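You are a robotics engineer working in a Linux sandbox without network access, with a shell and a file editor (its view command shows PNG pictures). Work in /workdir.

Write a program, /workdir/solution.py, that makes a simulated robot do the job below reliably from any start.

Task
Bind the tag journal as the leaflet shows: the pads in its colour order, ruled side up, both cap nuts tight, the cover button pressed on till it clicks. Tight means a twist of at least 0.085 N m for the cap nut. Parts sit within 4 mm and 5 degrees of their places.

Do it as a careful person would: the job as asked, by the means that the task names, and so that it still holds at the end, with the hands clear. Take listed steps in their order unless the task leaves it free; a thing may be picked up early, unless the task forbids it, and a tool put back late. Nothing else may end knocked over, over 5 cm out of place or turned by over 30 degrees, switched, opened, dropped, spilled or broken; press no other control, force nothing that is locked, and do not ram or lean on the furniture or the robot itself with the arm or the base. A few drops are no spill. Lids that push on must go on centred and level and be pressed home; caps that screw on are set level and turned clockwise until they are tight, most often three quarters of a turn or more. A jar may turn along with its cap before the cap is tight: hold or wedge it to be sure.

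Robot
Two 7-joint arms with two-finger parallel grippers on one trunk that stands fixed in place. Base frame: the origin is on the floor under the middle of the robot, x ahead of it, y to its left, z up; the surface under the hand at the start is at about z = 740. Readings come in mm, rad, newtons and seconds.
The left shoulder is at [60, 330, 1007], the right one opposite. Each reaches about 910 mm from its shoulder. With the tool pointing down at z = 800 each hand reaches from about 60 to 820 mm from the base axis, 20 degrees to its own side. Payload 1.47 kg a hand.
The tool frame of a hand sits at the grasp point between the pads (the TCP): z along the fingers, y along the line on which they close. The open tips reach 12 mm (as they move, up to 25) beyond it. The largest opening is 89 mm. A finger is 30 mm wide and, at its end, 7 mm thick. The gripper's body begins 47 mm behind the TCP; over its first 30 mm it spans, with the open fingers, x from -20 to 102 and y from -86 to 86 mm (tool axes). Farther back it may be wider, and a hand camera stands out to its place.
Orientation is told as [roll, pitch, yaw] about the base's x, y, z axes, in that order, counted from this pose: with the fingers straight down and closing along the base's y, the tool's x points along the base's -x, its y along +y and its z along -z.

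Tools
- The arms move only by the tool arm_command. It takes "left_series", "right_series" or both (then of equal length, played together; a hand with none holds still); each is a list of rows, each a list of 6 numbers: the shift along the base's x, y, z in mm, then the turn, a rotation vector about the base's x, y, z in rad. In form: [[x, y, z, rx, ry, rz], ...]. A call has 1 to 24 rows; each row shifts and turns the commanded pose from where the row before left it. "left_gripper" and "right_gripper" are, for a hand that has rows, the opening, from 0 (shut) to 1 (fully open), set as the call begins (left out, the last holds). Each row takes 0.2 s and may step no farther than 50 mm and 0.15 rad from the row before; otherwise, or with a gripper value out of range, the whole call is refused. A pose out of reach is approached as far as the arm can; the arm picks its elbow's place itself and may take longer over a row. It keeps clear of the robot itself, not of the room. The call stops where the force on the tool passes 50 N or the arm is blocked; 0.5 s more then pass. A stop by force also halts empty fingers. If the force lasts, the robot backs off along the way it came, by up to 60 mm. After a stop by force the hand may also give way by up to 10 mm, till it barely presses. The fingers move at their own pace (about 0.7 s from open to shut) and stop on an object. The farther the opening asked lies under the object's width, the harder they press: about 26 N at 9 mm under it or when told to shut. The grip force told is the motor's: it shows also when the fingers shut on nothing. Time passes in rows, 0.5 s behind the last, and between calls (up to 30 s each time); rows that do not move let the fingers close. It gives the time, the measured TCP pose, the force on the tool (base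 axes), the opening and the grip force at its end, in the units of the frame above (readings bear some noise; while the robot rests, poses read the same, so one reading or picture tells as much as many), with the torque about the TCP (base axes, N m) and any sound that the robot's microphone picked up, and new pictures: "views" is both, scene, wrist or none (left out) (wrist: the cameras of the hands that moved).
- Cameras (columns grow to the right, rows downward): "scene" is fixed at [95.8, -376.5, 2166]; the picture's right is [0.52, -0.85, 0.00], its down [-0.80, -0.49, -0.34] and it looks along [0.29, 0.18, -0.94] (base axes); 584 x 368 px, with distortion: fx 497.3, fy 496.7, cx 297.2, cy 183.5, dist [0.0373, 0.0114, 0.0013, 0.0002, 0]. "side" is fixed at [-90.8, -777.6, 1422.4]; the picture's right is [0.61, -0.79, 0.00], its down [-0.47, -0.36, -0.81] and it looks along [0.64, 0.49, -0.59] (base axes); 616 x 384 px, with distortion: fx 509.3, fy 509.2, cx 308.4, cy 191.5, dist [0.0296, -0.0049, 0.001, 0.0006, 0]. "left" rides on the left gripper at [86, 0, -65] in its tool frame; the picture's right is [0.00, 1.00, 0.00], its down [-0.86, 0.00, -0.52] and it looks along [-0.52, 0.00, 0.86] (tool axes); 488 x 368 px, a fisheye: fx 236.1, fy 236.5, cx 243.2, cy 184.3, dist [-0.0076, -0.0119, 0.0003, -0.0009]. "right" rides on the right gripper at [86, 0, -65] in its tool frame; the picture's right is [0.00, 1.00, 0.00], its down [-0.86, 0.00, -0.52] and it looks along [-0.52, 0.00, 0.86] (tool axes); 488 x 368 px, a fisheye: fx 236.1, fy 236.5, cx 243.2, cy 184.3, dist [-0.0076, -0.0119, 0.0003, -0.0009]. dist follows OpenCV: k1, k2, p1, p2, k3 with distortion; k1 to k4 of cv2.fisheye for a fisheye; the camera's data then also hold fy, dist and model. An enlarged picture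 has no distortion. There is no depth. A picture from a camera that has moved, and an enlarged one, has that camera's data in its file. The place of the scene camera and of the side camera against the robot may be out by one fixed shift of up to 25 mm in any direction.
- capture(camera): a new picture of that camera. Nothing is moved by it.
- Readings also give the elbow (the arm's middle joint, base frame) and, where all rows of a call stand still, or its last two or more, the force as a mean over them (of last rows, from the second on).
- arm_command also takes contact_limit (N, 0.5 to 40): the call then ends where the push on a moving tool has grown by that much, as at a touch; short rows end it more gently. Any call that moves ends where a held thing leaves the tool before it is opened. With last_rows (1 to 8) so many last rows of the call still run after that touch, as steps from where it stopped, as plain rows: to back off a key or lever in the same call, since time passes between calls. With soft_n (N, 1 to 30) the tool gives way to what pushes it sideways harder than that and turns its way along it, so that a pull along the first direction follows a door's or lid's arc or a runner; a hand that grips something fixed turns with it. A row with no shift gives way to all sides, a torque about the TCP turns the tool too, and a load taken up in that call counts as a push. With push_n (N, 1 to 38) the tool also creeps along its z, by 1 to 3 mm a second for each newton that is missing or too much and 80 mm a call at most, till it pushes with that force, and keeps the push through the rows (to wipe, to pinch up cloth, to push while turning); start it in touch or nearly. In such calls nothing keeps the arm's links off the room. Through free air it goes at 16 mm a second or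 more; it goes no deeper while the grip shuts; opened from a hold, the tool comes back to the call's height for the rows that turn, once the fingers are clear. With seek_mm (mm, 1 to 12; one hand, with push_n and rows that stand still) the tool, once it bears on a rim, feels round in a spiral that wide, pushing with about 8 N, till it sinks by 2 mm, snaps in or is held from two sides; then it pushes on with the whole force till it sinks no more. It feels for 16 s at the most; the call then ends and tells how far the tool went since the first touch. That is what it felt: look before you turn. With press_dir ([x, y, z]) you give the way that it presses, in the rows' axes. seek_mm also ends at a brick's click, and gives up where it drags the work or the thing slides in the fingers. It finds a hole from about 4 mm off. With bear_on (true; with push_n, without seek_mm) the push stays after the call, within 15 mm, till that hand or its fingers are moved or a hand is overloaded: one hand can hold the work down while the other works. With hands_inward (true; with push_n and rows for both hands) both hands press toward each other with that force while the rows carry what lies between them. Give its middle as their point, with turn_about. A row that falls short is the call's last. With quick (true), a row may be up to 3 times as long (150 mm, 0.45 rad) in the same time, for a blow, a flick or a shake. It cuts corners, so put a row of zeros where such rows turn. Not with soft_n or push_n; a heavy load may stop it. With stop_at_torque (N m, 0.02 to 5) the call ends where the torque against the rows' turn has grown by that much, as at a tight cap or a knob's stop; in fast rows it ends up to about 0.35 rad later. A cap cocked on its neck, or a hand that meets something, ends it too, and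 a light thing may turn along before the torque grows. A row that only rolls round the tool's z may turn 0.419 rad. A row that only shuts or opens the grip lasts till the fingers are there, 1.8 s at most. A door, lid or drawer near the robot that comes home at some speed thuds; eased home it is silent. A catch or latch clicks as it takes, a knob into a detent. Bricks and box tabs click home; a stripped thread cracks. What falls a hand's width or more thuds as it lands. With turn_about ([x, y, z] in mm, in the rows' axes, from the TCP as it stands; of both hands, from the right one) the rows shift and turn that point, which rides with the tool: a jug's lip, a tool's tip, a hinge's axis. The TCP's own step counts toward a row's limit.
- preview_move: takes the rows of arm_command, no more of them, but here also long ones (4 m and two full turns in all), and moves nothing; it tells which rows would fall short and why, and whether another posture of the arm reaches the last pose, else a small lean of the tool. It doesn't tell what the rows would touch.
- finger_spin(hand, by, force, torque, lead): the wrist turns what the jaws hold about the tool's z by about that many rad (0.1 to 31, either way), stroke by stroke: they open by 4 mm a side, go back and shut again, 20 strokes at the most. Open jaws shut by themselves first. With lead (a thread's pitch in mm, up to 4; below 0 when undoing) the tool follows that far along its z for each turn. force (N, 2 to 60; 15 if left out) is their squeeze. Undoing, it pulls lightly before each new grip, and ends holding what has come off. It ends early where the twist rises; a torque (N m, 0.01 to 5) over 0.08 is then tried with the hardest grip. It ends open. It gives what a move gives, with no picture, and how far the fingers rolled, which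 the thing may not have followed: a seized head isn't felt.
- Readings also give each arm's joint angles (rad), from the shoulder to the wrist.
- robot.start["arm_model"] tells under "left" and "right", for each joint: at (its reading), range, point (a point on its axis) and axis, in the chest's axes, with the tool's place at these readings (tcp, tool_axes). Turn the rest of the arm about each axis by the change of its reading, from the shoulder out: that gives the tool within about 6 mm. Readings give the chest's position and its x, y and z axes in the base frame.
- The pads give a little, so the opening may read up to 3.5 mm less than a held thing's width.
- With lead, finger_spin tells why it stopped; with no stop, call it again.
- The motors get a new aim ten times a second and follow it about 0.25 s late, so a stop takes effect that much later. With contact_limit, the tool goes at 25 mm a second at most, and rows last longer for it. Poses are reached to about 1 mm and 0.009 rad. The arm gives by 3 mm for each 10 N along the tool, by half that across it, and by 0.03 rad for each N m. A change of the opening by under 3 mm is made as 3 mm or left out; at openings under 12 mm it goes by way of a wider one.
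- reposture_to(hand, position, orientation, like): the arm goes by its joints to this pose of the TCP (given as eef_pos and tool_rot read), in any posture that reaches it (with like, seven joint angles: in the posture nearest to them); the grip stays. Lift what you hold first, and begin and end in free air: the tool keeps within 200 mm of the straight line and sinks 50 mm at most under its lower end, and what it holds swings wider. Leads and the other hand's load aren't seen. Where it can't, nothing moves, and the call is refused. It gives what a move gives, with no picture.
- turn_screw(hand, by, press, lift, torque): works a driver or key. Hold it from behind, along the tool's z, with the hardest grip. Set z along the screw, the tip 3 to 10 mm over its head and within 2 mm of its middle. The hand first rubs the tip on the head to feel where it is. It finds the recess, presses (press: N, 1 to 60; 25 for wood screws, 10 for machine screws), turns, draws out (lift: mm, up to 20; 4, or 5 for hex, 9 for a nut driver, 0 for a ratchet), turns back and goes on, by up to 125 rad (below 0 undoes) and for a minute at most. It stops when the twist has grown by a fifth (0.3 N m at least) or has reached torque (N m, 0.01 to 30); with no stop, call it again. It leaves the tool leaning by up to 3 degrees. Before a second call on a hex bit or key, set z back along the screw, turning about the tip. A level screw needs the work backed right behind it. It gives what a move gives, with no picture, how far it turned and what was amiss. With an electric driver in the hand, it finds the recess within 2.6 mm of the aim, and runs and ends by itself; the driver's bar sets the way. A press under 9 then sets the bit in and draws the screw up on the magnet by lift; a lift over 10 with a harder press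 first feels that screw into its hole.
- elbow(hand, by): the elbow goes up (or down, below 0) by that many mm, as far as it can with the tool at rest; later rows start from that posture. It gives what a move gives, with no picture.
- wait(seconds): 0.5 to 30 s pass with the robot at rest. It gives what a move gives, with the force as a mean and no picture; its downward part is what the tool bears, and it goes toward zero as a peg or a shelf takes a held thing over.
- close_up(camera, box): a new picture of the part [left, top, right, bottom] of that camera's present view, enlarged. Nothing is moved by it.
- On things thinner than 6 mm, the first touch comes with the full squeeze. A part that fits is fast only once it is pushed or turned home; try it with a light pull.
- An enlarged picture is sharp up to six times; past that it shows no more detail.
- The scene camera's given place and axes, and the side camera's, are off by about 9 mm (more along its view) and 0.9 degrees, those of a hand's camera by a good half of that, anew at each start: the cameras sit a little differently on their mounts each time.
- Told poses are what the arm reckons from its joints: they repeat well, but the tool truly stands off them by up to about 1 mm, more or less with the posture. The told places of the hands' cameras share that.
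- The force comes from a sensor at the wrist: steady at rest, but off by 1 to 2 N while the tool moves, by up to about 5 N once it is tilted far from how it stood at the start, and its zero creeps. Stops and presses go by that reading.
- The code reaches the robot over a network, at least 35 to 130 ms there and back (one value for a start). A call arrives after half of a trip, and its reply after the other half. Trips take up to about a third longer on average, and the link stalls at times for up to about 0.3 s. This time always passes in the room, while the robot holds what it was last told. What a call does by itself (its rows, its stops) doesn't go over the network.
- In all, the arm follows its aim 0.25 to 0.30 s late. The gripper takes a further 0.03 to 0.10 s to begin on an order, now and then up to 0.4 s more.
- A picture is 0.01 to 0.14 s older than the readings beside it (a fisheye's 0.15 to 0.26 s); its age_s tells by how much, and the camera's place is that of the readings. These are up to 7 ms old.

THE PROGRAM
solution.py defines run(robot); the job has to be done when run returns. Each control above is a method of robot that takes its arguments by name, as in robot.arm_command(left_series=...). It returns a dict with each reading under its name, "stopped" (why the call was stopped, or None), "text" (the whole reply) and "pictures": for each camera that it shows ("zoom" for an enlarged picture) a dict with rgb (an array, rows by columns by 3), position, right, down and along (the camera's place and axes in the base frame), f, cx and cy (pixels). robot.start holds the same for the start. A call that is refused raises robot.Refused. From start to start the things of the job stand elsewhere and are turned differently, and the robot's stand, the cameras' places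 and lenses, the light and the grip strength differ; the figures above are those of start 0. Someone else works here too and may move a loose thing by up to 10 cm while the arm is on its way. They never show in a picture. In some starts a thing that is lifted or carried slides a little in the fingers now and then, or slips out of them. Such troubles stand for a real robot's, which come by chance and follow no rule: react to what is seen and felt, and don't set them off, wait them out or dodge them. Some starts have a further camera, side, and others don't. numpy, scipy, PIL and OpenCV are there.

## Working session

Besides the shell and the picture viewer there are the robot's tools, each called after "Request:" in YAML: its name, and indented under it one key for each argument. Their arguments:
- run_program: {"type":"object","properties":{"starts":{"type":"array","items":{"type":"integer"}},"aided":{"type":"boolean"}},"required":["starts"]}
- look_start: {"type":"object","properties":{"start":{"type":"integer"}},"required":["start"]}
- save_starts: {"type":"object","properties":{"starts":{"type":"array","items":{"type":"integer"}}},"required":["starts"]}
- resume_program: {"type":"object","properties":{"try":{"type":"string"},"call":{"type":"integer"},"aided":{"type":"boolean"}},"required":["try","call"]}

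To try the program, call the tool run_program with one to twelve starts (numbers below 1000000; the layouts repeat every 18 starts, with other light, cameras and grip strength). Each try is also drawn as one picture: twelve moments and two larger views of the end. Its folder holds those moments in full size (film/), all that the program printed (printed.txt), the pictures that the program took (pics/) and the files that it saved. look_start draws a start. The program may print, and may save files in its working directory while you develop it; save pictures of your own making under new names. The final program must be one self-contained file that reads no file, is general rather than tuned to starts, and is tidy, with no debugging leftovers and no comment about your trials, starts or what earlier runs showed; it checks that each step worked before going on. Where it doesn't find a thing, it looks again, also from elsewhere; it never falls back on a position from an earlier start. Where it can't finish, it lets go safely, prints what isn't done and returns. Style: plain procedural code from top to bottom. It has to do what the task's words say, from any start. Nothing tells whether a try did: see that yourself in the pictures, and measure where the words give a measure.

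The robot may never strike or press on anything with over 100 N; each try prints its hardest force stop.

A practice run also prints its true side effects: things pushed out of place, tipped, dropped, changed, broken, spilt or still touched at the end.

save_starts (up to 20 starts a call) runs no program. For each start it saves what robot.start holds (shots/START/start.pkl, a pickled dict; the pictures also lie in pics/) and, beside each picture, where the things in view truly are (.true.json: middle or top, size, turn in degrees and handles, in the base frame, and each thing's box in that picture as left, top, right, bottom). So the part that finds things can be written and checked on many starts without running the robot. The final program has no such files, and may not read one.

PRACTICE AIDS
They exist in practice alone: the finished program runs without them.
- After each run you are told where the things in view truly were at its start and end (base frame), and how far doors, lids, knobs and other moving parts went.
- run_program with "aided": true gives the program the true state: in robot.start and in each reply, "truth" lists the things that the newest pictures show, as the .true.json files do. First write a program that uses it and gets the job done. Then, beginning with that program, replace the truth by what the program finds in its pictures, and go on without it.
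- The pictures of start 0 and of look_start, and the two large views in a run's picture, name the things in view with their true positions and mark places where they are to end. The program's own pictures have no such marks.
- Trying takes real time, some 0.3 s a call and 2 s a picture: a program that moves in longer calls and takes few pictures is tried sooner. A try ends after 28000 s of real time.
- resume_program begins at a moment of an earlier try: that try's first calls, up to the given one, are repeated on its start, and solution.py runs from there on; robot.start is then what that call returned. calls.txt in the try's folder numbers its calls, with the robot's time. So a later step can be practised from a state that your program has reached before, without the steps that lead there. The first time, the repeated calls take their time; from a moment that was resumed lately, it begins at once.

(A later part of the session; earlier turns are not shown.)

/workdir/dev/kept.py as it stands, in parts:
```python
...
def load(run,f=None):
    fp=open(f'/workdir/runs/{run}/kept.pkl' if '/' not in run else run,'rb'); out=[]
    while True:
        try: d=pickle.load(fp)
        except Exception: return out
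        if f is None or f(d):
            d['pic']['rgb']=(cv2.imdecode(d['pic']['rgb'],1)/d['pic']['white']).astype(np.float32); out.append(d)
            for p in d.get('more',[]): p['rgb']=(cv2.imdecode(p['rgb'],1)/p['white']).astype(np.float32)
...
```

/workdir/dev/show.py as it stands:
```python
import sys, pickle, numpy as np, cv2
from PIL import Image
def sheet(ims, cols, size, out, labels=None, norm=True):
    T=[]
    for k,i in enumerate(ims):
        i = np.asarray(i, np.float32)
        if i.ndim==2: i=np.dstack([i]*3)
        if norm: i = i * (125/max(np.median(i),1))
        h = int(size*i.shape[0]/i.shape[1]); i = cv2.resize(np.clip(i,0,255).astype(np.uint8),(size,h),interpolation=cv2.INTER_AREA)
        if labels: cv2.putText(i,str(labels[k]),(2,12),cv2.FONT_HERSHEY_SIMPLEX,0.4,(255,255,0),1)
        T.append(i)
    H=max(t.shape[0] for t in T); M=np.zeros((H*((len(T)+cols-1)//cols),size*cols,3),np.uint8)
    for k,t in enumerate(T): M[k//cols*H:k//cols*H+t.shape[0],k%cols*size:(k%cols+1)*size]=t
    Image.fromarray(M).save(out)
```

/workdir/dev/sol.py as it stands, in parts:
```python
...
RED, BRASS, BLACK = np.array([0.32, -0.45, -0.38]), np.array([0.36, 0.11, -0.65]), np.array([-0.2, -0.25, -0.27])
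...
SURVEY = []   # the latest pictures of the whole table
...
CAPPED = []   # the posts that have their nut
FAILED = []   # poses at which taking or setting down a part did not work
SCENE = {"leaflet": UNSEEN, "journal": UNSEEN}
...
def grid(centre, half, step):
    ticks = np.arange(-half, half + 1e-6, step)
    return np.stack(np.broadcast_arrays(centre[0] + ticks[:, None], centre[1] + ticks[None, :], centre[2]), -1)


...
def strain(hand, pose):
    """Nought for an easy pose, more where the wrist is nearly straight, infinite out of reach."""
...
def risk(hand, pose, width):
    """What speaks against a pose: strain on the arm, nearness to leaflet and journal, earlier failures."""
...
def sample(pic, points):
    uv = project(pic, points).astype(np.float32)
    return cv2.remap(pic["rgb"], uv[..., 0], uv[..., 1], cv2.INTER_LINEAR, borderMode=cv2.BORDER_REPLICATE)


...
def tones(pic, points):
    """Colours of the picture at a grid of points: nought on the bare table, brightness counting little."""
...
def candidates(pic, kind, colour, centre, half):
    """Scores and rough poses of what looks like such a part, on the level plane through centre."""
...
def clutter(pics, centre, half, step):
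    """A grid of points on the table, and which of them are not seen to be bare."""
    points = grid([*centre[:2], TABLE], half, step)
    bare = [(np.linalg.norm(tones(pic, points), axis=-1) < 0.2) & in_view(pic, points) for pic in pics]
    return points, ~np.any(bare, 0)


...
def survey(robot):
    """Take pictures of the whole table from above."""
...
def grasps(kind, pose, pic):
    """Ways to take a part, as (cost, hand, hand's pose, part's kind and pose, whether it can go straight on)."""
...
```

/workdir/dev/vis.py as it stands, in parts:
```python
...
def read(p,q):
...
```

```bash
cd /workdir && sed -n 800,1150p dev/sol.py
```

```text
        cost = (risk(hand, grasp, width + 12) + strain(hand, lifted(hand, grasp)) + 2 * tilt + 0.1 * abs(twist)
                + askew * (1 + 2 * abs(np.sin(2 * turn))) + (not plain) + (not direct) + (hand == "left")
                + crowding * busy[tuple(np.round(cells).astype(int).clip(0, 120).T)].mean() + rolled)
        yield cost, hand, grasp, kind, pose if askew else turned, direct


def way_out(kind, pose, pic):
    """The shift that takes a part to the freest place near by, with room for the fingers."""
    length, width, _ = SIZES[kind]
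    points, busy = clutter([pic, *SURVEY], pose, 170, 3)
    x, y, _ = np.moveaxis(local(np.r_[pose[:4], 0, 0], points), -1, 0)
    weight = busy * ((np.abs(x) > length / 2 + 4) | (np.abs(y) > width / 2 + 4)) + 3 * (beside_journal(points) < 22)
    x, y, weight = x[weight > 0], y[weight > 0], weight[weight > 0]
    options = []
    for distance, angle in itertools.product((18, 30, 45, 60, 80), np.radians(np.arange(0, 360, 22.5))):
        dx, dy = distance * np.cos(angle), distance * np.sin(angle)
        covered = [(np.abs(x - k * dx) < length / 2) & (np.abs(y - k * dy) < width / 2) for k in (0.25, 0.5, 0.75, 1)]
        fingers = (np.abs(x - dx) < 26) & (np.abs(y - dy) < width / 2 + 22)
        shift = axes([0, 0, 0, pose[3], 0, 0]) @ [dx, dy, 0]
        outward = max(0, pose[0] - 700) * shift[0] / 40
        options.append((weight @ (np.any(covered, 0) + covered[-1] * 1.0 + 3 * fingers) + distance / 2 + outward, shift))
    return min(options, key=lambda option: option[0])[1]


def draw_clear(robot, kind, part, pic):
    """Slide a part away from what keeps the fingers from its sides, with shut fingers on its middle."""
    options, shift = [], way_out(kind, part, pic)
    for hand, tilt, turn in itertools.product(SHOULDERS, (0, 0.45, 0.75, 1), (0, -0.8, 0.8, -1.6, 1.6)):
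        pose = compose(np.r_[part[:3], bearing(hand, part) + turn, tilt, 0], np.r_[15 * (tilt > 0), 0, tip(0), 0, 0, 0])
        cost = risk(hand, pose, 0) + risk(hand, pose + np.r_[shift, 0, 0, 0], 0)
        options.append((cost + tilt + abs(turn) / 10 + (hand == "left"), hand, pose))
    cost, hand, pose = min(options, key=lambda option: option[0])
    if cost == np.inf:
        raise Setback("it is out of reach")
    travel(robot, hand, raised(pose, 40), 0)
    go(robot, hand, raised(pose, -15), touch=4)
    if told(hand)[2] > pose[2] + 7:
        raise Setback("the fingers do not get down to it")
    rows = [[0.0] * 6] * 2 + [(np.r_[shift, 0, 0, 0] / 16).tolist()] * 16
    note(hand, robot.arm_command(**{hand + "_series": rows}, push_n=6, press_dir=[0, 0, -1]))
    log("draw", pose, shift, told(hand), NOW["stopped"])  # dev
    go(robot, hand, raised(AIM[hand], 30))


def pick_up(robot, hand, kind, pose, grasp, pic):
    width = SIZES[kind][1]
    FAILED.append(grasp)
    travel(robot, hand, raised(grasp, 50), width + 12, still=1)
    go(robot, hand, grasp, touch=5)
    short = told(hand)[2] - grasp[2]
    if short < 2.5 or kind not in HOLES:
        go(robot, hand, raised(AIM[hand], 1.0 * (short > 1.5)), width=width - 9, still=4)
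    log("pick", kind, hand, grasp, short, NOW[hand + "_width"])  # dev
    if abs(NOW[hand + "_width"] - width) > 3.5:
        go(robot, hand, width=max(width + 12, NOW[hand + "_width"] + 4), still=3)
        go(robot, hand, raised(AIM[hand], 30))
        if short > 1 and kind in ("pad", "cover") and beside_journal(pose[:3]) > 0:
            draw_clear(robot, kind, pose, pic)
        raise Setback("the fingers did not close on it")
    FAILED.pop()
    HELD[hand] = kind, compose(inverse(told(hand)), pose)


def holds(hand):
    return hand in HELD and NOW[hand + "_width"] > SIZES[HELD[hand][0]][1] - 4


def let_go(robot, hand):
    go(robot, hand, raised(AIM[hand], 0.5))
    go(robot, hand, width=NOW[hand + "_width"] + 10, still=3)
    del HELD[hand]
    go(robot, hand, lifted(hand, AIM[hand]))


def put_aside(robot, hand):
    """Set the held part down on a free part of the table, tipping a toppled nut over. Gives its pose there."""
    kind, held = HELD[hand]
    tilt = np.clip(-held[4] * np.cos(held[3]), -0.3, 1.1)
    if kind.endswith(" nut") and abs(wrap(held[3])) + abs(held[4]) < 0.15:
        tilt = 1.1
    points, busy = clutter(SURVEY, [440, -100], 240, 4)
    room = cv2.distanceTransform(np.pad(~busy, 1).astype(np.uint8), cv2.DIST_L2, 5)[1:-1, 1:-1] * 4
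    lowest = 15 * np.sin(abs(tilt)) + tip(SIZES[kind][1]) * np.cos(tilt)
    wanted = min(room.max(), 100 if SIZES[kind][0] > 100 or tilt > 1 else 60)
    options = []
    for spot, gap in zip(points[::5, ::5].reshape(-1, 3), room[::5, ::5].ravel()):
        for heading in (-1.9, -1.4, -0.7, 0, 0.7, 1.4) if gap > 0.6 * wanted else ():
            pose = np.r_[spot[:2], TABLE + lowest, heading, tilt, 0]
            cost = (risk(hand, pose, 60) + strain("right", np.r_[pose[:3], wrap(heading + held[3]), 0, 0])
                    + max(0, wanted - gap) / 10 + np.linalg.norm(pose[:2] - AIM[hand][:2]) / 400
                    + (hand == "left") * max(0, -40 - spot[1]) / 20 + max(0, 340 - spot[0]) / 40
                    + 0.4 * abs(abs(heading - bearing(hand, spot)) - 1.3 * (tilt > 0.2)))
            options.append((cost, pose))
    _, pose = min(options, key=lambda option: option[0])
    FAILED.append(pose)
    travel(robot, hand, raised(pose, 30), still=1)
    go(robot, hand, raised(pose, -2), touch=4)
    log("aside", hand, pose, told(hand)[2] - pose[2])  # dev
    FAILED.pop()
    let_go(robot, hand)
    return compose(pose, held)


def in_hand(robot):
    """Look how the part sits in the right hand, where it may have slid."""
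    kind, expected = HELD["right"]
    plate, hand, line = kind in HOLES, told("right"), outline(kind)
    if plate:
        x, y, _ = place(expected, line[:, :3]).T
        line = line[(x > 25) | (np.abs(y) < 24) & (x > -15)]
    pose = compose(hand, expected)
    pic = picture(robot, "right", place(pose, [HOLES.get(kind, 0), 0, 0]), 40 if plate else 20)
    fits = []
    for x, z, tilt in ((0, 0, 0), (0, -4, 0), (0, 4, 0), (5, 0, 0), (-5, 0, 0), (0, 0, 0.1), (0, 0, -0.1)):
        fits.append(fit([pic], line, compose(pose, np.r_[x, 0, z, 0, tilt, 0]), [2, 2, 2, 0.03 * plate, 0.1, 0.02],
                        4 if plate else 2, SIZES[kind][2] * plate))
        if fits[-1][1] > 0.75:
            break
    pose, agree, _ = max(fits, key=lambda result: result[1])
    held = compose(inverse(hand), pose)
    log("in hand", kind, held, held - expected, np.array([f[1] for f in fits]))  # dev
    if agree < 0.6 or abs(held[4]) > (0.3 if plate else 0.15):
        raise Setback("it does not sit in the fingers as it should")
    HELD["right"] = kind, held


def set_on(robot, target, point, pin_top):
    """Bring the held part over the pins and lower it, most exactly at the given point of its underside.

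    Gives how far above the target it comes to bear, or minus infinity if it meets nothing.
    """
    kind, held = HELD["right"]
    hover = raised(target, pin_top + 5 - place(target, point)[2])
    above = compose(raised(hover, 10), inverse(held * BETWEEN_JAWS))
    if kind in ("pad", "cover") and beside_journal(AIM["right"][:3]) > 0:
        travel(robot, "right", above - np.r_[160 * axes(target)[:, 0], 0, 0, 0], still=0)
    travel(robot, "right", above)
    if kind != "button":
        in_hand(robot)
    held = HELD["right"][1] * BETWEEN_JAWS
    if kind in RIMS:
        held = np.r_[place(held, point) - point, 0, 0, 0]
    for _ in range(5):
        go(robot, "right", compose(hover, inverse(held)))
        reached = compose(told("right"), held)
        miss = place(reached, point) - place(target, point)
        if np.linalg.norm(miss[:2]) < 0.35 and abs(reached[3] - target[3]) < 0.012:
            break
    log("line up", miss, reached[3:] - target[3:])  # dev
    go(robot, "right", raised(AIM["right"], -miss[2] - 5), still=0, touch=4)
    height = (place(compose(told("right"), held), point) - place(target, point))[2]
    log("lower", height, NOW["stopped"] is not None)  # dev
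    return height if NOW["stopped"] else -np.inf


# The steps of the leaflet

def seat(kind):
    """The pose that the next plate has when it is threaded on the posts."""
    return compose(SCENE["journal"], np.r_[-HOLES[kind], 0, SIZES[kind][2], 0, 0, 0])


def is_seated(kind, pose):
    holes = [[HOLES[kind], y, 0] for y in (-18, 18)]
    miss = place(pose, holes) - place(seat(kind), holes)
    return np.abs(miss[:, :2]).max() < 2.5 and np.abs(miss[:, 2]).max() < 4


def thread_plate(robot, kind):
    """Lower a pad, the cover or the strip over the posts and let go."""
    for nudge in NUDGES:
        target = seat(kind) + [*nudge, 0, 0, 0, 0]
        height = set_on(robot, target, np.array([HOLES[kind], 0, -SIZES[kind][2]]), POST_TOP)
        if -5 < height < POST_TOP - SCENE["journal"][2] - 5:
            return let_go(robot, "right")
        find_posts(robot)
    raise Setback("its holes do not go over the posts")


def square_up(robot):
    """Close the jaws on the sides of the stack, so that its plates lie straight."""
    grasp = np.r_[place(SCENE["journal"], [-62, 0, 0])[:2], BOARD_TOP + 3 + tip(56), SCENE["journal"][3], 0, 0]
    travel(robot, "right", raised(grasp, 75), 78, still=1)
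    go(robot, "right", grasp, touch=5)
    go(robot, "right", width=53, still=4)
    log("square", grasp, told("right"), NOW["right_width"], NOW["right_wrist_force"])  # dev
    go(robot, "right", width=78, still=3)


def set_nut(robot, post):
    """Stand the held cap nut on its post."""
    for attempt, nudge in enumerate(NUDGES):
        target = np.r_[post[:2] + nudge, POST_TOP - 4 + 13, 0, 0, 0]
        if -5 < set_on(robot, target, np.array([0, 0, -13]), POST_TOP) < 2.2 + 0.3 * attempt:
            go(robot, "right", width=22, still=3)
            del HELD["right"]
            return
        post[:] = find_pin(robot, "post", post, 5)
    raise Setback("it does not go on its post")


def spin_nut(robot, grasp, turn, twist):
    """Turn a nut clockwise, by so much at the most. Tells whether it has reached the twist."""
    go(robot, "right", np.r_[grasp[:3], AIM["right"][3], 0, 0], width=22)
    stopped = note("right", robot.finger_spin(hand="right", by=turn, force=15, torque=twist, lead=0.8))["stopped"] or ""
    log("spin", twist, told("right"), NOW["right_grip_force"], NOW["text"].split("\n")[-3:])  # dev
    if "on nothing" in stopped:
        raise Setback("the fingers lost it")
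    return "torque asked for" in stopped


def tighten_nut(robot, post):
    """Screw the nut on its post down till it is tight, and look that it sits on the strip."""
    down = np.r_[post[:2], SCENE["journal"][2] + 13, 0, 0, 0]
    grasp = raised(down, 4 - 13 + tip(14))
    if np.linalg.norm(AIM["right"][:3] - grasp[:3]) > 15:
        travel(robot, "right", raised(grasp, 30), 26, still=1)
        go(robot, "right", grasp, touch=5)
    if not any(spin_nut(robot, grasp, 12, TIGHT) for _ in range(8)):
        raise Setback("it does not get tight")
    spin_nut(robot, grasp, 2, SNUG)
    go(robot, "right", np.r_[post[:2], down[2] + 20, AIM["right"][3], 0, 0], width=26, still=4)
    pose, agree, _ = fit([picture(robot, "right", down[:3], 20)], outline("nut"), down, [1, 1, 4, 0, 0, 0], 2)
    log("seated nut", pose - down, agree)  # dev
    if agree < 0.5 or abs(pose[2] - down[2] + 0.5) > 3:
        raise Setback("it is not down on the strip")
    CAPPED.append(post)


def press_button(robot, stud):
    """Press the held button on the cover's stud till it clicks, or else holds against a light pull."""
    if set_on(robot, np.r_[stud[:2], stud[2] - 3 + 8.5, 0, 0, 0], np.array([0, 0, -8.5]), stud[2] + 1) < -5:
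        stud[:] = find_pin(robot, "stud", stud, 8)
        raise Setback("it does not meet the stud")
    heard = NOW["text"]
    for push in ({"push_n": 13}, {"push_n": 20, "seek_mm": 5}, {"push_n": 30}):
        heard += note("right", robot.arm_command(right_series=[[0.0] * 6] * 8, **push))["text"]
        log("push", push, told("right"), NOW["text"].split("\n")[-2:])  # dev
        if re.search("heard:.*(snap|click)", heard):
            return let_go(robot, "right")
    pressed = AIM["right"]
    go(robot, "right", raised(pressed, 23), still=4)
    log("pull", NOW["right_wrist_force"])  # dev
    if NOW["right_wrist_force"][2] > -2.5:
        raise Setback("it does not click")
    go(robot, "right", pressed, touch=8)
    let_go(robot, "right")


def find_target(robot, kind):
    """Measure what the next part goes on: both posts, the next bare post or the stud."""
    if kind == "button":
        return find_pin(robot, "stud", place(SCENE["journal"], [-97, 0, -1]), 8)
    if kind == "nut":
        if not CAPPED:
            square_up(robot)
        return find_pin(robot, "post", np.r_[place(SCENE["journal"], [0, -18 if CAPPED else 18, 0])[:2], POST_TOP - 2], 5)
    return find_posts(robot)


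def fit_part(robot, part, pin):
    """Fetch a part, by way of the table in front if the right hand cannot take it as it is, and put it on."""
    for _ in range(8):
        joints = NOW["right_joint angles"]
        if abs(joints[0]) > 1.6 or joints[5] < 0:
            park(robot, "right")
        kind, pose, pic = locate(robot, part)
        if kind in HOLES and is_seated(kind, pose):
            log("seated", kind, pose - seat(kind))  # dev
            SCENE["journal"][2] += SIZES[kind][2]
            return
        if kind == "nut" and np.linalg.norm(pose[:2] - pin[:2]) < 6:
            return tighten_nut(robot, np.r_[pose[:2], pin[2]])
        cost, hand, grasp, kind, pose, direct = min(grasps(kind, pose, pic), key=lambda option: option[0])
        log("grasp", kind, cost, hand, grasp, direct)  # dev
        if cost > 10:
            draw_clear(robot, kind, pose, pic)
            continue
        pick_up(robot, hand, kind, pose, grasp, pic)
        if not direct:
            LEADS[part[0]][0] = put_aside(robot, hand)
            park(robot, hand)
        elif kind in HOLES:
            thread_plate(robot, kind)
            LEADS[part[0]][0] = seat(kind)
        elif kind == "button":
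            return press_button(robot, pin)
        else:
            set_nut(robot, pin)
            LEADS[part[0]][0] = np.r_[pin, 0, 0, 0]
            return tighten_nut(robot, pin)
    raise Setback("it could not be brought to its place")


def clear_hands(robot, name):
    """Put down what is held, note where a part was left or lost, and take the hands away."""
    for hand in SHOULDERS:
        try:
            if holds(hand):
                LEADS[name].insert(0, put_aside(robot, hand))
        finally:
            if hand in HELD and not holds(hand):
                LEADS[name].insert(0, AIM[hand])
                del HELD[hand]
            park(robot, hand)


def persist(robot, name, step, *arguments):
    """Try a step till it works, getting the hands clear after each setback."""
    LEADS.setdefault(name, [])
    for attempt in range(12):
        try:
            if attempt:
                clear_hands(robot, name)
            return step(robot, *arguments)
        except (Setback, robot.Refused) as setback:
            print(f"{name}: {setback}")
            log("SETBACK", name, setback)  # dev
    raise Setback(name)


def run(robot):
    for hand in SHOULDERS:
        note(hand, robot.start)
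        lens = prepared(robot.start["pictures"][hand])
        LENS[hand] = dict(lens, position=local(AIM[hand], lens["position"]), axes=axes(AIM[hand]).T @ lens["axes"],
                          error=np.zeros(6))
    todo = [("pads", "pad", None), ("cover", "cover", RED), ("strip", "strip", BLACK),
            ("first cap nut", "nut", BRASS), ("second cap nut", "nut", BRASS), ("button", "button", None)]
    try:
        persist(robot, "start", clear_hands, "start")
        todo[:1] = persist(robot, "looking round", get_ready)
        while todo:
            name, kind, _ = todo[0]
            checkpoint(todo)  # dev
            pin = persist(robot, name, find_target, kind)
            persist(robot, name, fit_part, todo[0], pin)
            del todo[0]
        print("The journal is bound.")
    except Setback:
        print("Not done:", ", ".join(name for name, _, _ in todo))
    try:
        persist(robot, "end", clear_hands, "end")
    except Setback:
        print("The hands could not be taken clear.")
```

```bash
cd /workdir && cat dev/kept.py dev/x_drop2.py dev/sum.sh dev/part.sh dev/mk.sh dev/at.sh dev/build.sh tmp/ed.py; ls runs | tail -20; ls runs/033*
```

```text
import pickle,glob,cv2,numpy as np,sys,re
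sys.path.insert(0,'/workdir/dev')
import sol
from sol import *
from show import sheet
sol.log=lambda *a:None; sol.keep=lambda *a,**k:None
np.set_printoptions(suppress=True, linewidth=220, precision=2)
def load(run,f=None):
    fp=open(f'/workdir/runs/{run}/kept.pkl' if '/' not in run else run,'rb'); out=[]
    while True:
        try: d=pickle.load(fp)
        except Exception: return out
        if f is None or f(d):
            d['pic']['rgb']=(cv2.imdecode(d['pic']['rgb'],1)/d['pic']['white']).astype(np.float32); out.append(d)
            for p in d.get('more',[]): p['rgb']=(cv2.imdecode(p['rgb'],1)/p['white']).astype(np.float32)
def draw(p,line=None,pose=None,ag=None):
    im=np.clip(p['rgb']*110/max(np.median(p['rgb']),35),0,255).astype(np.uint8).copy()
    if line is not None:
        for k,(u,v) in enumerate(project(p,place(pose,line[:,:3]))):
            if abs(u)+abs(v)<5000: cv2.circle(im,(int(round(u*8)),int(round(v*8))),8,(0,255,0) if ag is None or ag[k] else (255,0,0),-1,cv2.LINE_AA,3)
    return im
def show(D,cols=5,size=380,out='/workdir/tmp/m.png'):
    sheet([draw(d['pic'],d.get('line'),d.get('end'),d.get('agree')) for d in D],cols,size,out,[f"{d['tag']} {d['t']:.0f} "+(f"{d['agree'].mean():.2f}" if 'agree' in d else '') for d in D],norm=False)
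if __name__=='__main__':
    a,b=float(sys.argv[2]),float(sys.argv[3]); show(load(sys.argv[1],lambda d:a<=d['t']<=b and (len(sys.argv)<5 or eval(sys.argv[4]))))

_go, DROPPED, LASTHELD = go, {}, [None]
RNG = np.random.default_rng()
def go(robot, hand, *goals, **kw):
    if hand in HELD and len(goals) > 4 and HELD[hand] is not LASTHELD[0]:
        LASTHELD[0] = HELD[hand]
        kind = HELD[hand][0]
        key = (SCENE["journal"][2], len(CAPPED))
        if DROPPED.get(key, 0) < (1 if kind in ("pad",) else 2) and RNG.random() < 0.75:
            DROPPED[key] = DROPPED.get(key, 0) + 1
            good = [k for k, g in enumerate(goals) if 25 < np.linalg.norm(g[:2] - AIM[hand][:2]) < 320]
            if good:
                k = RNG.choice(good)
                _go(robot, hand, *goals[:k + 1], still=0)
                log("DROP", kind, told(hand))
                _go(robot, hand, raised(AIM[hand], 0.1), width=NOW[hand + "_width"] + 6, still=2)
                NOW[hand + "_width"] = 0
                raise Setback("forced drop")
    return _go(robot, hand, *goals, **kw)
#!/bin/bash
# usage: dev/sum.sh RUN  -> log without go/park lines
grep -v "  go\|  park" /workdir/runs/$1/log.txt | sed -E "s/'chest (axes|position).*\]\]', //; s/ +/ /g; s/array//g" | cut -c1-${2:-170}
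#!/bin/bash
# usage: dev/part.sh RUN "part" [lines] -> short log of that part from its DROP on
/workdir/dev/sum.sh $1 135 | awk -v p="PART $2" '/PART/{on=index($0,p)>0} on' | sed -n '/DROP/,$p' | grep -v "facing\|pin post\|journal\|blob\|line up" | sed 's/\. /  /g; s/ -0\b/ 0/g; s/  */ /g' | head -${3:-12}
#!/bin/bash
# usage: dev/mk.sh RUN "part name" [count]  -> solution.py that resumes at that part
cd /workdir; cat dev/x_resume.py > tmp/x.py
printf 'def run(robot):\n    run_from(robot, "%s", "%s", %s)\n' "$1" "$2" "${3:-99}" >> tmp/x.py
dev/build.sh dev tmp/x.py
#!/bin/bash
# usage: dev/at.sh RUN "part name" -> call number at that checkpoint
t=$(grep "PART $2" /workdir/runs/$1/log.txt | head -1 | cut -d' ' -f1)
awk -v t=$t '$2>t-1.2 && $2<t+1.2' /workdir/runs/$1/calls.txt
#!/bin/bash
cd /workdir
if [ "$1" = dev ]; then cat dev/sol.py dev/log.py $2 > solution.py; else grep -v '# dev$' dev/sol.py > solution.py; fi
python3 -m py_compile solution.py && wc -l solution.py
import re
s=open('/workdir/dev/sol.py').read()
def rep(a,b,n=1):
    global s
    assert s.count(a)==n,(s.count(a),a)
    s=s.replace(a,b)
def fn(name,new):
    global s
    m=re.search(r'^def %s\(.*?(?=^\n\n(?:def |# )|\Z)'%name,s,re.S|re.M)
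    assert m,name
    s=s[:m.start()]+new.strip('\n')+'\n'+s[m.end():]
def save(): open('/workdir/dev/sol.py','w').write(s)
026_start31
026_start34
026_start35
026_start43
026_start51
027_start31
028_start31
029_start28
029_start31
029_start34
029_start35
030_start28
031_start28
032_start28
033_start28
033_start30
033_start31
033_start33
033_start34
033_start35
runs/033_start28:
calls.txt
film
film.png
kept.pkl
log.txt
pics
printed.txt
solution.py
state.pkl
survey.pkl

runs/033_start30:
calls.txt
film
film.png
kept.pkl
log.txt
pics
printed.txt
solution.py
state.pkl
survey.pkl

runs/033_start31:
calls.txt
film
film.png
kept.pkl
log.txt
pics
printed.txt
solution.py
state.pkl
survey.pkl

runs/033_start33:
calls.txt
film
film.png
kept.pkl
log.txt
pics
printed.txt
solution.py
state.pkl
survey.pkl

runs/033_start34:
calls.txt
film
film.png
kept.pkl
log.txt
pics
printed.txt
solution.py
state.pkl
survey.pkl

runs/033_start35:
calls.txt
film
film.png
kept.pkl
log.txt
pics
printed.txt
solution.py
state.pkl
survey.pkl
```

```bash
cd /workdir; ls dev
```

```text
a1.py
a2.py
at.sh
base.py
build.sh
data.py
e1.py
e10.py
e2.py
e3.py
e4.py
e5.py
e6.py
e7.py
e8.py
e9.py
kept.py
log.py
mk.sh
mont.py
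part.sh
show.py
sol.py
sol_v1.py
sol_v2.py
sol_v3.py
sum.sh
t1.py
t10.py
t11.py
t12.py
t13.py
t14.py
t15.py
t16.py
t2.py
t3.py
t4.py
t5.py
t6.py
t7.py
t8.py
t9.py
util.py
vis.py
x_drop.py
x_drop2.py
x_resume.py
x_tight.py
```

```bash
cd /workdir && cp dev/sol.py dev/sol_v4.py; cat dev/log.py; dev/sum.sh 033_start33 150 | awk '/PART strip/{on=1} on' | grep -v "facing\|pin post\|journal" | sed 's/\. /  /g; s/ -0\b/ 0/g; s/  */ /g' | head -70
```

```text
LOG = open("log.txt", "w")
np.set_printoptions(suppress=True, linewidth=220, precision=2)
def log(*a):
    print(f"{NOW['time_s']:.0f}", *[round(float(x), 2) if isinstance(x, (float, np.floating)) else x for x in a], file=LOG, flush=True)
def keep(tag, pic, **kw):
    import pickle
    white = WHITE[pic["hand"]]
    png = cv2.imencode(".png", np.round(pic["rgb"] * white).astype(np.uint8))[1]
    kw["more"] = [dict(p, rgb=cv2.imencode(".png", np.round(p["rgb"] * white).astype(np.uint8))[1], white=white) for p in kw.get("more", [])]
    pickle.dump(dict(tag=tag, t=NOW["time_s"], pic=dict(pic, rgb=png, white=white), **kw), open("kept.pkl", "ab"))
_saved = [None]
def checkpoint(todo):
    import pickle
    if _saved[0] is not SURVEY[0]:
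        _saved[0] = SURVEY[0]
        pickle.dump([dict(p, rgb=p["rgb"].astype(np.float16)) for p in SURVEY], open("survey.pkl", "wb"))
    lens = {h: dict(l, rgb=np.zeros(l["rgb"].shape, np.uint8)[..., :1]) for h, l in LENS.items()}
    pickle.dump(dict(t=NOW["time_s"], todo=todo, AIM=AIM, LENS=lens, WHITE=WHITE, LEADS=LEADS, CAPPED=CAPPED, FAILED=FAILED, SCENE=SCENE,
                     NOW={k: v for k, v in NOW.items() if k != "pictures"}), open("state.pkl", "ab"))
    log("PART", todo[0][0])
def restore(robot, run, name):
    import pickle
    f = open(f"/workdir/runs/{run}/state.pkl", "rb")
    while True:
        d = pickle.load(f)
        if d["todo"][0][0] == name: break
    for k in ("AIM", "LENS", "WHITE", "LEADS", "SCENE", "NOW"): globals()[k].update(d[k])
    CAPPED[:] = d["CAPPED"]; FAILED[:] = d["FAILED"]
    SURVEY[:] = [dict(p, rgb=p["rgb"].astype(np.float32)) for p in pickle.load(open(f"/workdir/runs/{run}/survey.pkl", "rb"))]
    return d["todo"]
565 PART strip
583 inspect strip [662.19 127.98 756 ] [([662.76, 128.55, 756 , 0.16])]
586 measure strip [661.63 127.88 760.35 0.15 0.02 0 ] [0.91]
586 grasp strip 2.02 left [657.68 128.5 777.55 0.15 0 0 ] False
594 pick strip left [657.68 128.5 777.55 0.15 0 0 ] 0.65 58.0
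595 DROP strip [651.5 100 799.8 0.24 0 0 ]
597 SETBACK strip forced drop
606 inspect strip [651.53 100.08 756 ] [([655.53, 100.65, 756 , 0.42])]
608 measure strip [654.56 98.86 756.49 0.42 0.04 0.15] [0.83 0.86]
608 grasp strip 0.1 right [649.85 98.11 773.49 0.42 0 0.15] True
623 pick strip right [649.85 98.11 773.49 0.42 0 0.15] 0.19 58.0
625 DROP strip [640.6 -11 804.2 0.26 0 0.09]
626 SETBACK strip forced drop
637 inspect strip [640.47 -10.89 756 ] [([639.33, -8.6 , 756 , 0.26])]
640 measure strip [638.14 -10.89 743.62 0.27 0.11 0.01] [0.9]
640 grasp crosswise strip 1.08 right [638.11 -11 764.53 1.3 0.01 0 ] False
648 pick crosswise strip right [638.11 -11 764.53 1.3 0.01 0 ] 0.33 24.0
652 aside right [620 -40 765.25 0.7 0 0 ] 0.55
665 inspect strip [619.71 -39.55 756 ] [([618.57, -40.7 , 756 , 0.89])]
668 measure strip [619.99 -39.44 742.65 0.87 0.09 0 ] [0.99]
668 grasp crosswise strip 1.02 right [620.04 -39.4 763.56 0.7 0 0 ] False
675 pick crosswise strip right [620.04 -39.4 763.56 0.7 0 0 ] 0.54 24.0
679 aside right [620 -40 765.21 0.7 0 0 ] 0.41
693 inspect strip [618.94 -40.4 756 ] [([621.22, -39.83, 756 , 0.89])]
696 measure strip [620.03 -39.92 742.13 0.88 0.07 0 ] [0.95]
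696 grasp crosswise strip 1.02 right [620.04 -39.91 763.05 0.69 0 0 ] False
704 pick crosswise strip right [620.04 -39.91 763.05 0.69 0 0 ] 1.15 24.0
708 aside right [620 -40 765.22 0.7 0 0 ] 0.42
721 inspect strip [619.55 -40.41 756 ] [([620.12, -39.84, 756 , 0.89])]
724 measure strip [618.81 -39.95 743.07 0.88 0.08 0 ] [0.96]
724 grasp crosswise strip 1.02 right [618.87 -39.9 763.98 0.69 0 0 ] False
731 pick crosswise strip right [618.87 -39.9 763.98 0.69 0 0 ] 0.22 24.0
735 aside right [620 -40 765.29 0.7 0.01 0 ] 0.39
748 inspect strip [619.17 -39.9 756 ] []
762 inspect strip [662.19 127.98 756 ] []
774 inspect strip [ 180.18 -445.14 756 ] [([ 167.04, -388 , 756 , 0.52])]
775 SETBACK strip a pose is out of reach
788 inspect strip [179.4 103.06 756 ] []
791 inspect strip [179.4 257.35 756 ] []
799 inspect strip [ 436.79 -445.23 756 ] []
813 inspect strip [662.19 127.98 756 ] []
824 inspect strip [ 180.18 -445.14 756 ] [([ 165.33, -389.71, 756 , 0.47])]
826 SETBACK strip a pose is out of reach
838 inspect strip [179.4 103.06 756 ] []
842 inspect strip [179.4 257.35 756 ] []
849 inspect strip [ 436.79 -445.23 756 ] []
863 inspect strip [662.19 127.98 756 ] []
874 inspect strip [ 180.18 -445.14 756 ] [([ 165.33, -391.43, 756 , 0.47])]
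876 SETBACK strip a pose is out of reach
888 inspect strip [179.4 103.06 756 ] []
891 inspect strip [179.4 257.35 756 ] []
899 inspect strip [ 436.79 -445.23 756 ] []
913 inspect strip [662.19 127.98 756 ] []
925 inspect strip [ 180.18 -445.14 756 ] [([ 165.33, -388 , 756 , 0.47])]
926 SETBACK strip a pose is out of reach
939 inspect strip [179.4 103.06 756 ] []
942 inspect strip [179.4 257.35 756 ] []
950 inspect strip [ 436.79 -445.23 756 ] []
964 inspect strip [662.19 127.98 756 ] []
975 inspect strip [ 180.18 -445.14 756 ] [([ 165.33, -391.43, 756 , 0.47])]
977 SETBACK strip a pose is out of reach
989 inspect strip [179.4 103.06 756 ] []
993 inspect strip [179.4 257.35 756 ] []
1000 inspect strip [ 436.79 -445.23 756 ] []
1014 inspect strip [662.19 127.98 756 ] []
1025 inspect strip [ 180.18 -445.14 756 ] [([ 165.33, -391.43, 756 , 0.47])]
1027 SETBACK strip a pose is out of reach
1039 inspect strip [179.4 103.06 756 ] []
1042 inspect strip [179.4 257.35 756 ] []
1050 inspect strip [ 436.79 -445.23 756 ] []
```

```bash
cd /workdir && awk '$1>=724 && $1<=750' runs/033_start33/log.txt | cut -c1-260; awk '$2>=724 && $2<=750' runs/033_start33/calls.txt | cut -c1-200; python3 dev/kept.py 033_start33 720 800 "d['tag']=='wide'"
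```

```text
724   go right [523.8  -32.1  827.7    0.48   0.24   0.  ] [ 0.12  0.36  0.46  2.13 -0.39  0.47  0.38] 88.8 [0.3, 0.4, 0.3] None []
724 measure strip [618.81 -39.95 743.07  -0.88   0.08  -0.  ] [0.96]
724 facing [0.34 0.34]
724 grasp crosswise strip 1.02 right [618.87 -39.9  763.98   0.69  -0.     0.  ] False
726   go right [618.8  -39.3  813.8    0.69  -0.01  -0.01] [ 0.15  0.76  0.44  1.47 -0.36  1.   -0.01] 35.5 [0.2, 0.5, 0.3] None []
729   go right [619.4  -40.1  764.2    0.69  -0.    -0.  ] [ 0.17  0.84  0.41  1.48 -0.39  0.91  0.01] 35.5 [0.5, 0.5, 0.3] None []
731   go right [619.7  -40.   764.9    0.69  -0.01   0.  ] [ 0.17  0.84  0.41  1.47 -0.39  0.92  0.01] 24.0 [0.1, -0.8, 1.7] None []
731 pick crosswise strip right [618.87 -39.9  763.98   0.69  -0.     0.  ] 0.22 24.0
733   go right [619.8  -39.9  795.2    0.69  -0.01   0.  ] [ 0.16  0.79  0.43  1.47 -0.36  0.96 -0.01] 24.0 [0.3, 0.5, 0.5] None []
735   go right [620.8  -39.2  764.9    0.7   -0.01   0.  ] [ 0.17  0.84  0.41  1.47 -0.38  0.92 -0.01] 24.0 [0.1, 0.1, 1.1] stopped in row 8 (right hand): the force on the tool changed by as much as was asked; the commanded pose now l []
735 aside right [620.   -40.   765.29   0.7   -0.01   0.  ] -0.39
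736   go right [620.7  -39.2  764.9    0.7   -0.01   0.  ] [ 0.17  0.84  0.41  1.47 -0.38  0.92 -0.01] 24.0 [0.0, 0.1, 0.8] None []
738   go right [620.7  -39.2  764.9    0.7   -0.01   0.  ] [ 0.17  0.84  0.41  1.47 -0.38  0.92 -0.01] 34.5 [0.1, 0.2, 0.3] None []
739   go right [620.3  -39.1  875.6    0.7   -0.01   0.  ] [ 0.16  0.69  0.45  1.4  -0.31  1.13 -0.05] 34.5 [0.4, 0.6, -0.1] None []
740   go right [620.2  -39.2  935.4    0.7   -0.01   0.  ] [ 0.17  0.64  0.46  1.3  -0.28  1.27 -0.07] 34.5 [0.3, 0.2, 0.0] None []
742   park right [ 380.1 -540.2 1019.7    0.    -0.     0. ] [-0.54 -0.32 -0.04  2.21 -0.01  1.25 -0.57] None
748   go right [558.2  -70.5  828.7    0.48   0.25  -0.01] [ 0.08  0.38  0.41  2.09 -0.33  0.47  0.24] 88.8 [0.1, 0.2, 0.6] None ['heard: thud']
748 inspect strip [619.17 -39.9  756.  ] []
429 726.4 s arm_command
430 729.2 s arm_command
431 730.8 s arm_command
432 733.0 s arm_command
433 735.3 s arm_command
434 736.3 s arm_command
435 737.7 s arm_command
436 739.3 s arm_command
437 740.5 s arm_command
438 742.5 s reposture_to
439 747.9 s arm_command
440 748.0 s capture
```

View /workdir/tmp/m.png

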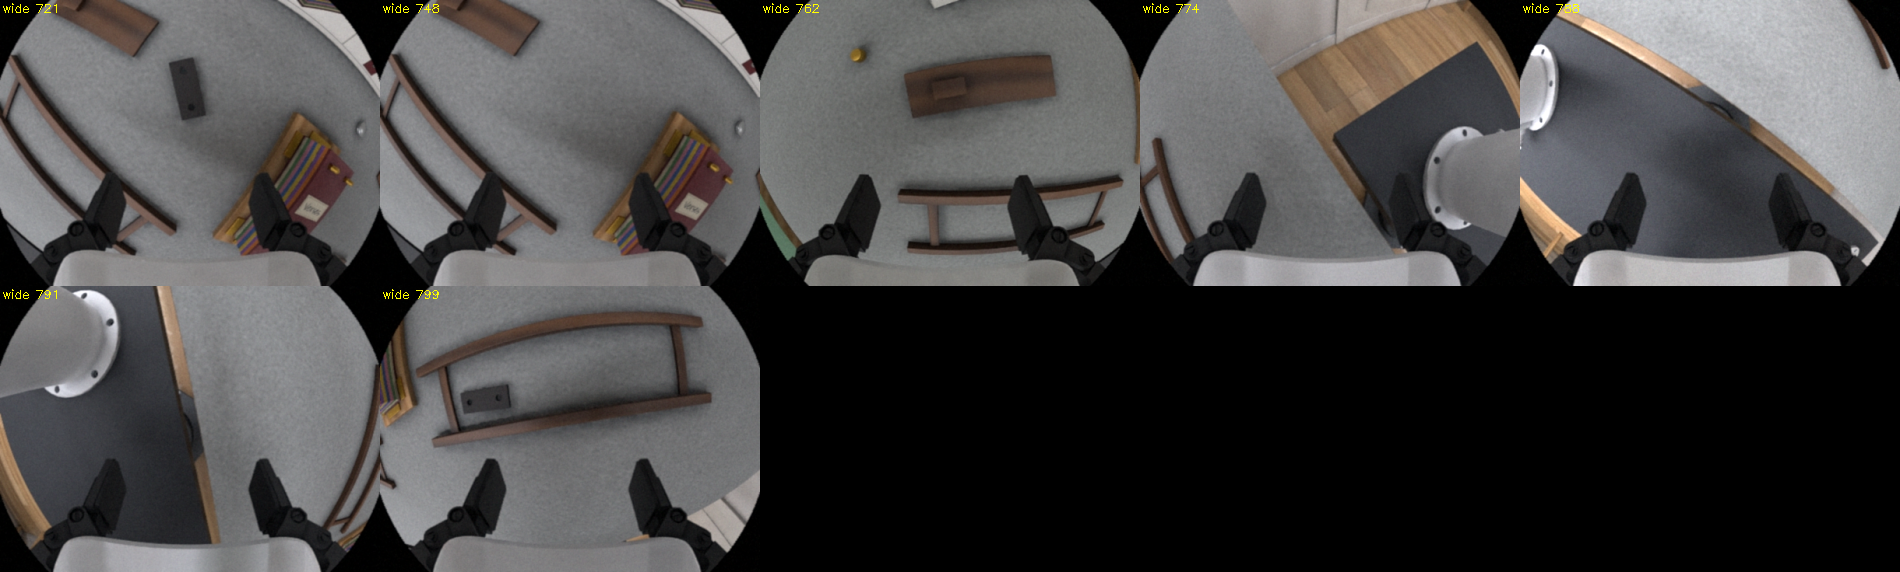

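```bash
cd /workdir && cat > dev/st.py <<'E'
import sys; sys.path.insert(0,'/workdir/dev')
from kept import *
import pickle
def state(run,name):
    f=open(f"/workdir/runs/{run}/state.pkl","rb")
    while True:
        d=pickle.load(f)
        if d["todo"][0][0]==name: break
    for k in ("AIM","LENS","WHITE","LEADS","SCENE","NOW"): getattr(sol,k).update(d[k])
    sol.CAPPED[:]=d["CAPPED"]; sol.FAILED[:]=d["FAILED"]
    sol.SURVEY[:]=[dict(p,rgb=p["rgb"].astype(np.float32)) for p in pickle.load(open(f"/workdir/runs/{run}/survey.pkl","rb"))]
    return d["todo"]
E
cat > tmp/a.py <<'E'
exec(open('/workdir/dev/st.py').read())
state('033_start33','strip')
D=load('033_start33',lambda d:d['tag']=='wide' and 715<d['t']<800)
pic=D[0]['pic']
pose=np.r_[618.81,-39.95,743.07,-0.88,0,0]
for o in sorted(grasps('strip',pose,pic),key=lambda o:o[0])[:8]: print(o[:4],o[5])
for o in grasps('strip',pose,pic):
    if o[5]: print('direct',o[:4], risk(o[1],o[2],70), strain(o[1],o[2]))
print(SCENE)
pts,busy=clutter([pic],pose,60,1)
cv2.imwrite('/workdir/tmp/m.png',cv2.resize(np.hstack([sample(pic,pts).clip(0,255).astype(np.uint8)[...,::-1],np.dstack([busy*255]*3).astype(np.uint8)]),None,fx=4,fy=4))
d=D[-1]; print(d['point'])
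for lv in (756,745):
  print(candidates(d['pic'],'strip',BLACK,[441,-400,lv],140))
pts=grid([441,-352,745],60,1.7); t=tones(d['pic'],pts)
print(t[35,::4]); print(t[::4,35])
E
python3 tmp/a.py
```

```text
(np.float64(0.1364989932620155), 'right', array([616.26, -36.87, 760.27,  -0.88,  -0.  ,   0.  ]), 'strip') True
(np.float64(0.17890245002980132), 'right', array([621.36, -43.03, 760.27,   2.26,  -0.  ,   0.  ]), 'strip') True
(np.float64(1.021202558744166), 'right', array([618.81, -39.95, 763.98,   0.69,  -0.  ,   0.  ]), 'crosswise strip') False
(np.float64(2.0207126078937687), 'right', array([630.37, -30.39, 763.98,   0.69,  -0.  ,   0.  ]), 'crosswise strip') False
(np.float64(2.021715876424528), 'right', array([607.25, -49.51, 763.98,   0.69,  -0.  ,   0.  ]), 'crosswise strip') False
(np.float64(2.029695950628059), 'left', array([616.26, -36.87, 760.27,  -0.88,  -0.  ,   0.  ]), 'strip') False
(np.float64(2.127558332104282), 'left', array([618.81, -39.95, 763.98,   0.69,  -0.  ,   0.  ]), 'crosswise strip') False
(np.float64(2.134021443085528), 'right', array([626.46, -49.2 , 760.27,  -0.88,  -0.  ,   0.  ]), 'strip') False
direct (np.float64(0.17890245002980132), 'right', array([621.36, -43.03, 760.27,   2.26,  -0.  ,   0.  ]), 'strip') 0.0 0.0
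direct (np.float64(0.1364989932620155), 'right', array([616.26, -36.87, 760.27,  -0.88,  -0.  ,   0.  ]), 'strip') 0.0 0.0
{'leaflet': array([759.77, -86.88, 740.  ,   0.08,   0.  ,   0.  ]), 'journal': array([ 627.23, -200.39,  802.  ,   -0.  ,    0.  ,    0.  ])}
[ 436.79 -445.23  756.  ]
[]
[]
[[ 0.02  0.04  0.05]
 [ 0.04  0.05  0.06]
 [ 0.03  0.04  0.06]
 [ 0.    0.02  0.04]
 [-0.04 -0.05 -0.02]
 [-0.12 -0.19 -0.12]
 [-0.16 -0.16 -0.16]
 [-0.14 -0.18 -0.15]
 [-0.13 -0.16 -0.13]
 [-0.12 -0.18 -0.12]
 [-0.12 -0.14 -0.12]
 [-0.13 -0.16 -0.15]
 [-0.12 -0.15 -0.13]
 [-0.08 -0.06 -0.02]
 [-0.05 -0.03 -0.02]
 [-0.03 -0.29 -0.48]
 [ 0.11 -0.08 -0.16]
 [ 0.05  0.03  0.04]]
[[ 0.03  0.04  0.05]
 [ 0.02  0.02  0.04]
 [-0.02 -0.01  0.03]
 [ 0.12 -0.06 -0.11]
 [ 0.08 -0.08 -0.12]
 [-0.19 -0.25 -0.18]
 [-0.06 -0.02 -0.01]
 [-0.11 -0.09 -0.08]
 [-0.11 -0.19 -0.13]
 [-0.13 -0.16 -0.13]
 [-0.14 -0.17 -0.13]
 [-0.01  0.02  0.03]
 [ 0.04  0.06  0.06]
 [ 0.05  0.06  0.06]
 [ 0.02  0.04  0.05]
 [ 0.01 -0.01  0.03]
 [-0.03 -0.1  -0.09]
 [ 0.08 -0.16 -0.26]]
```

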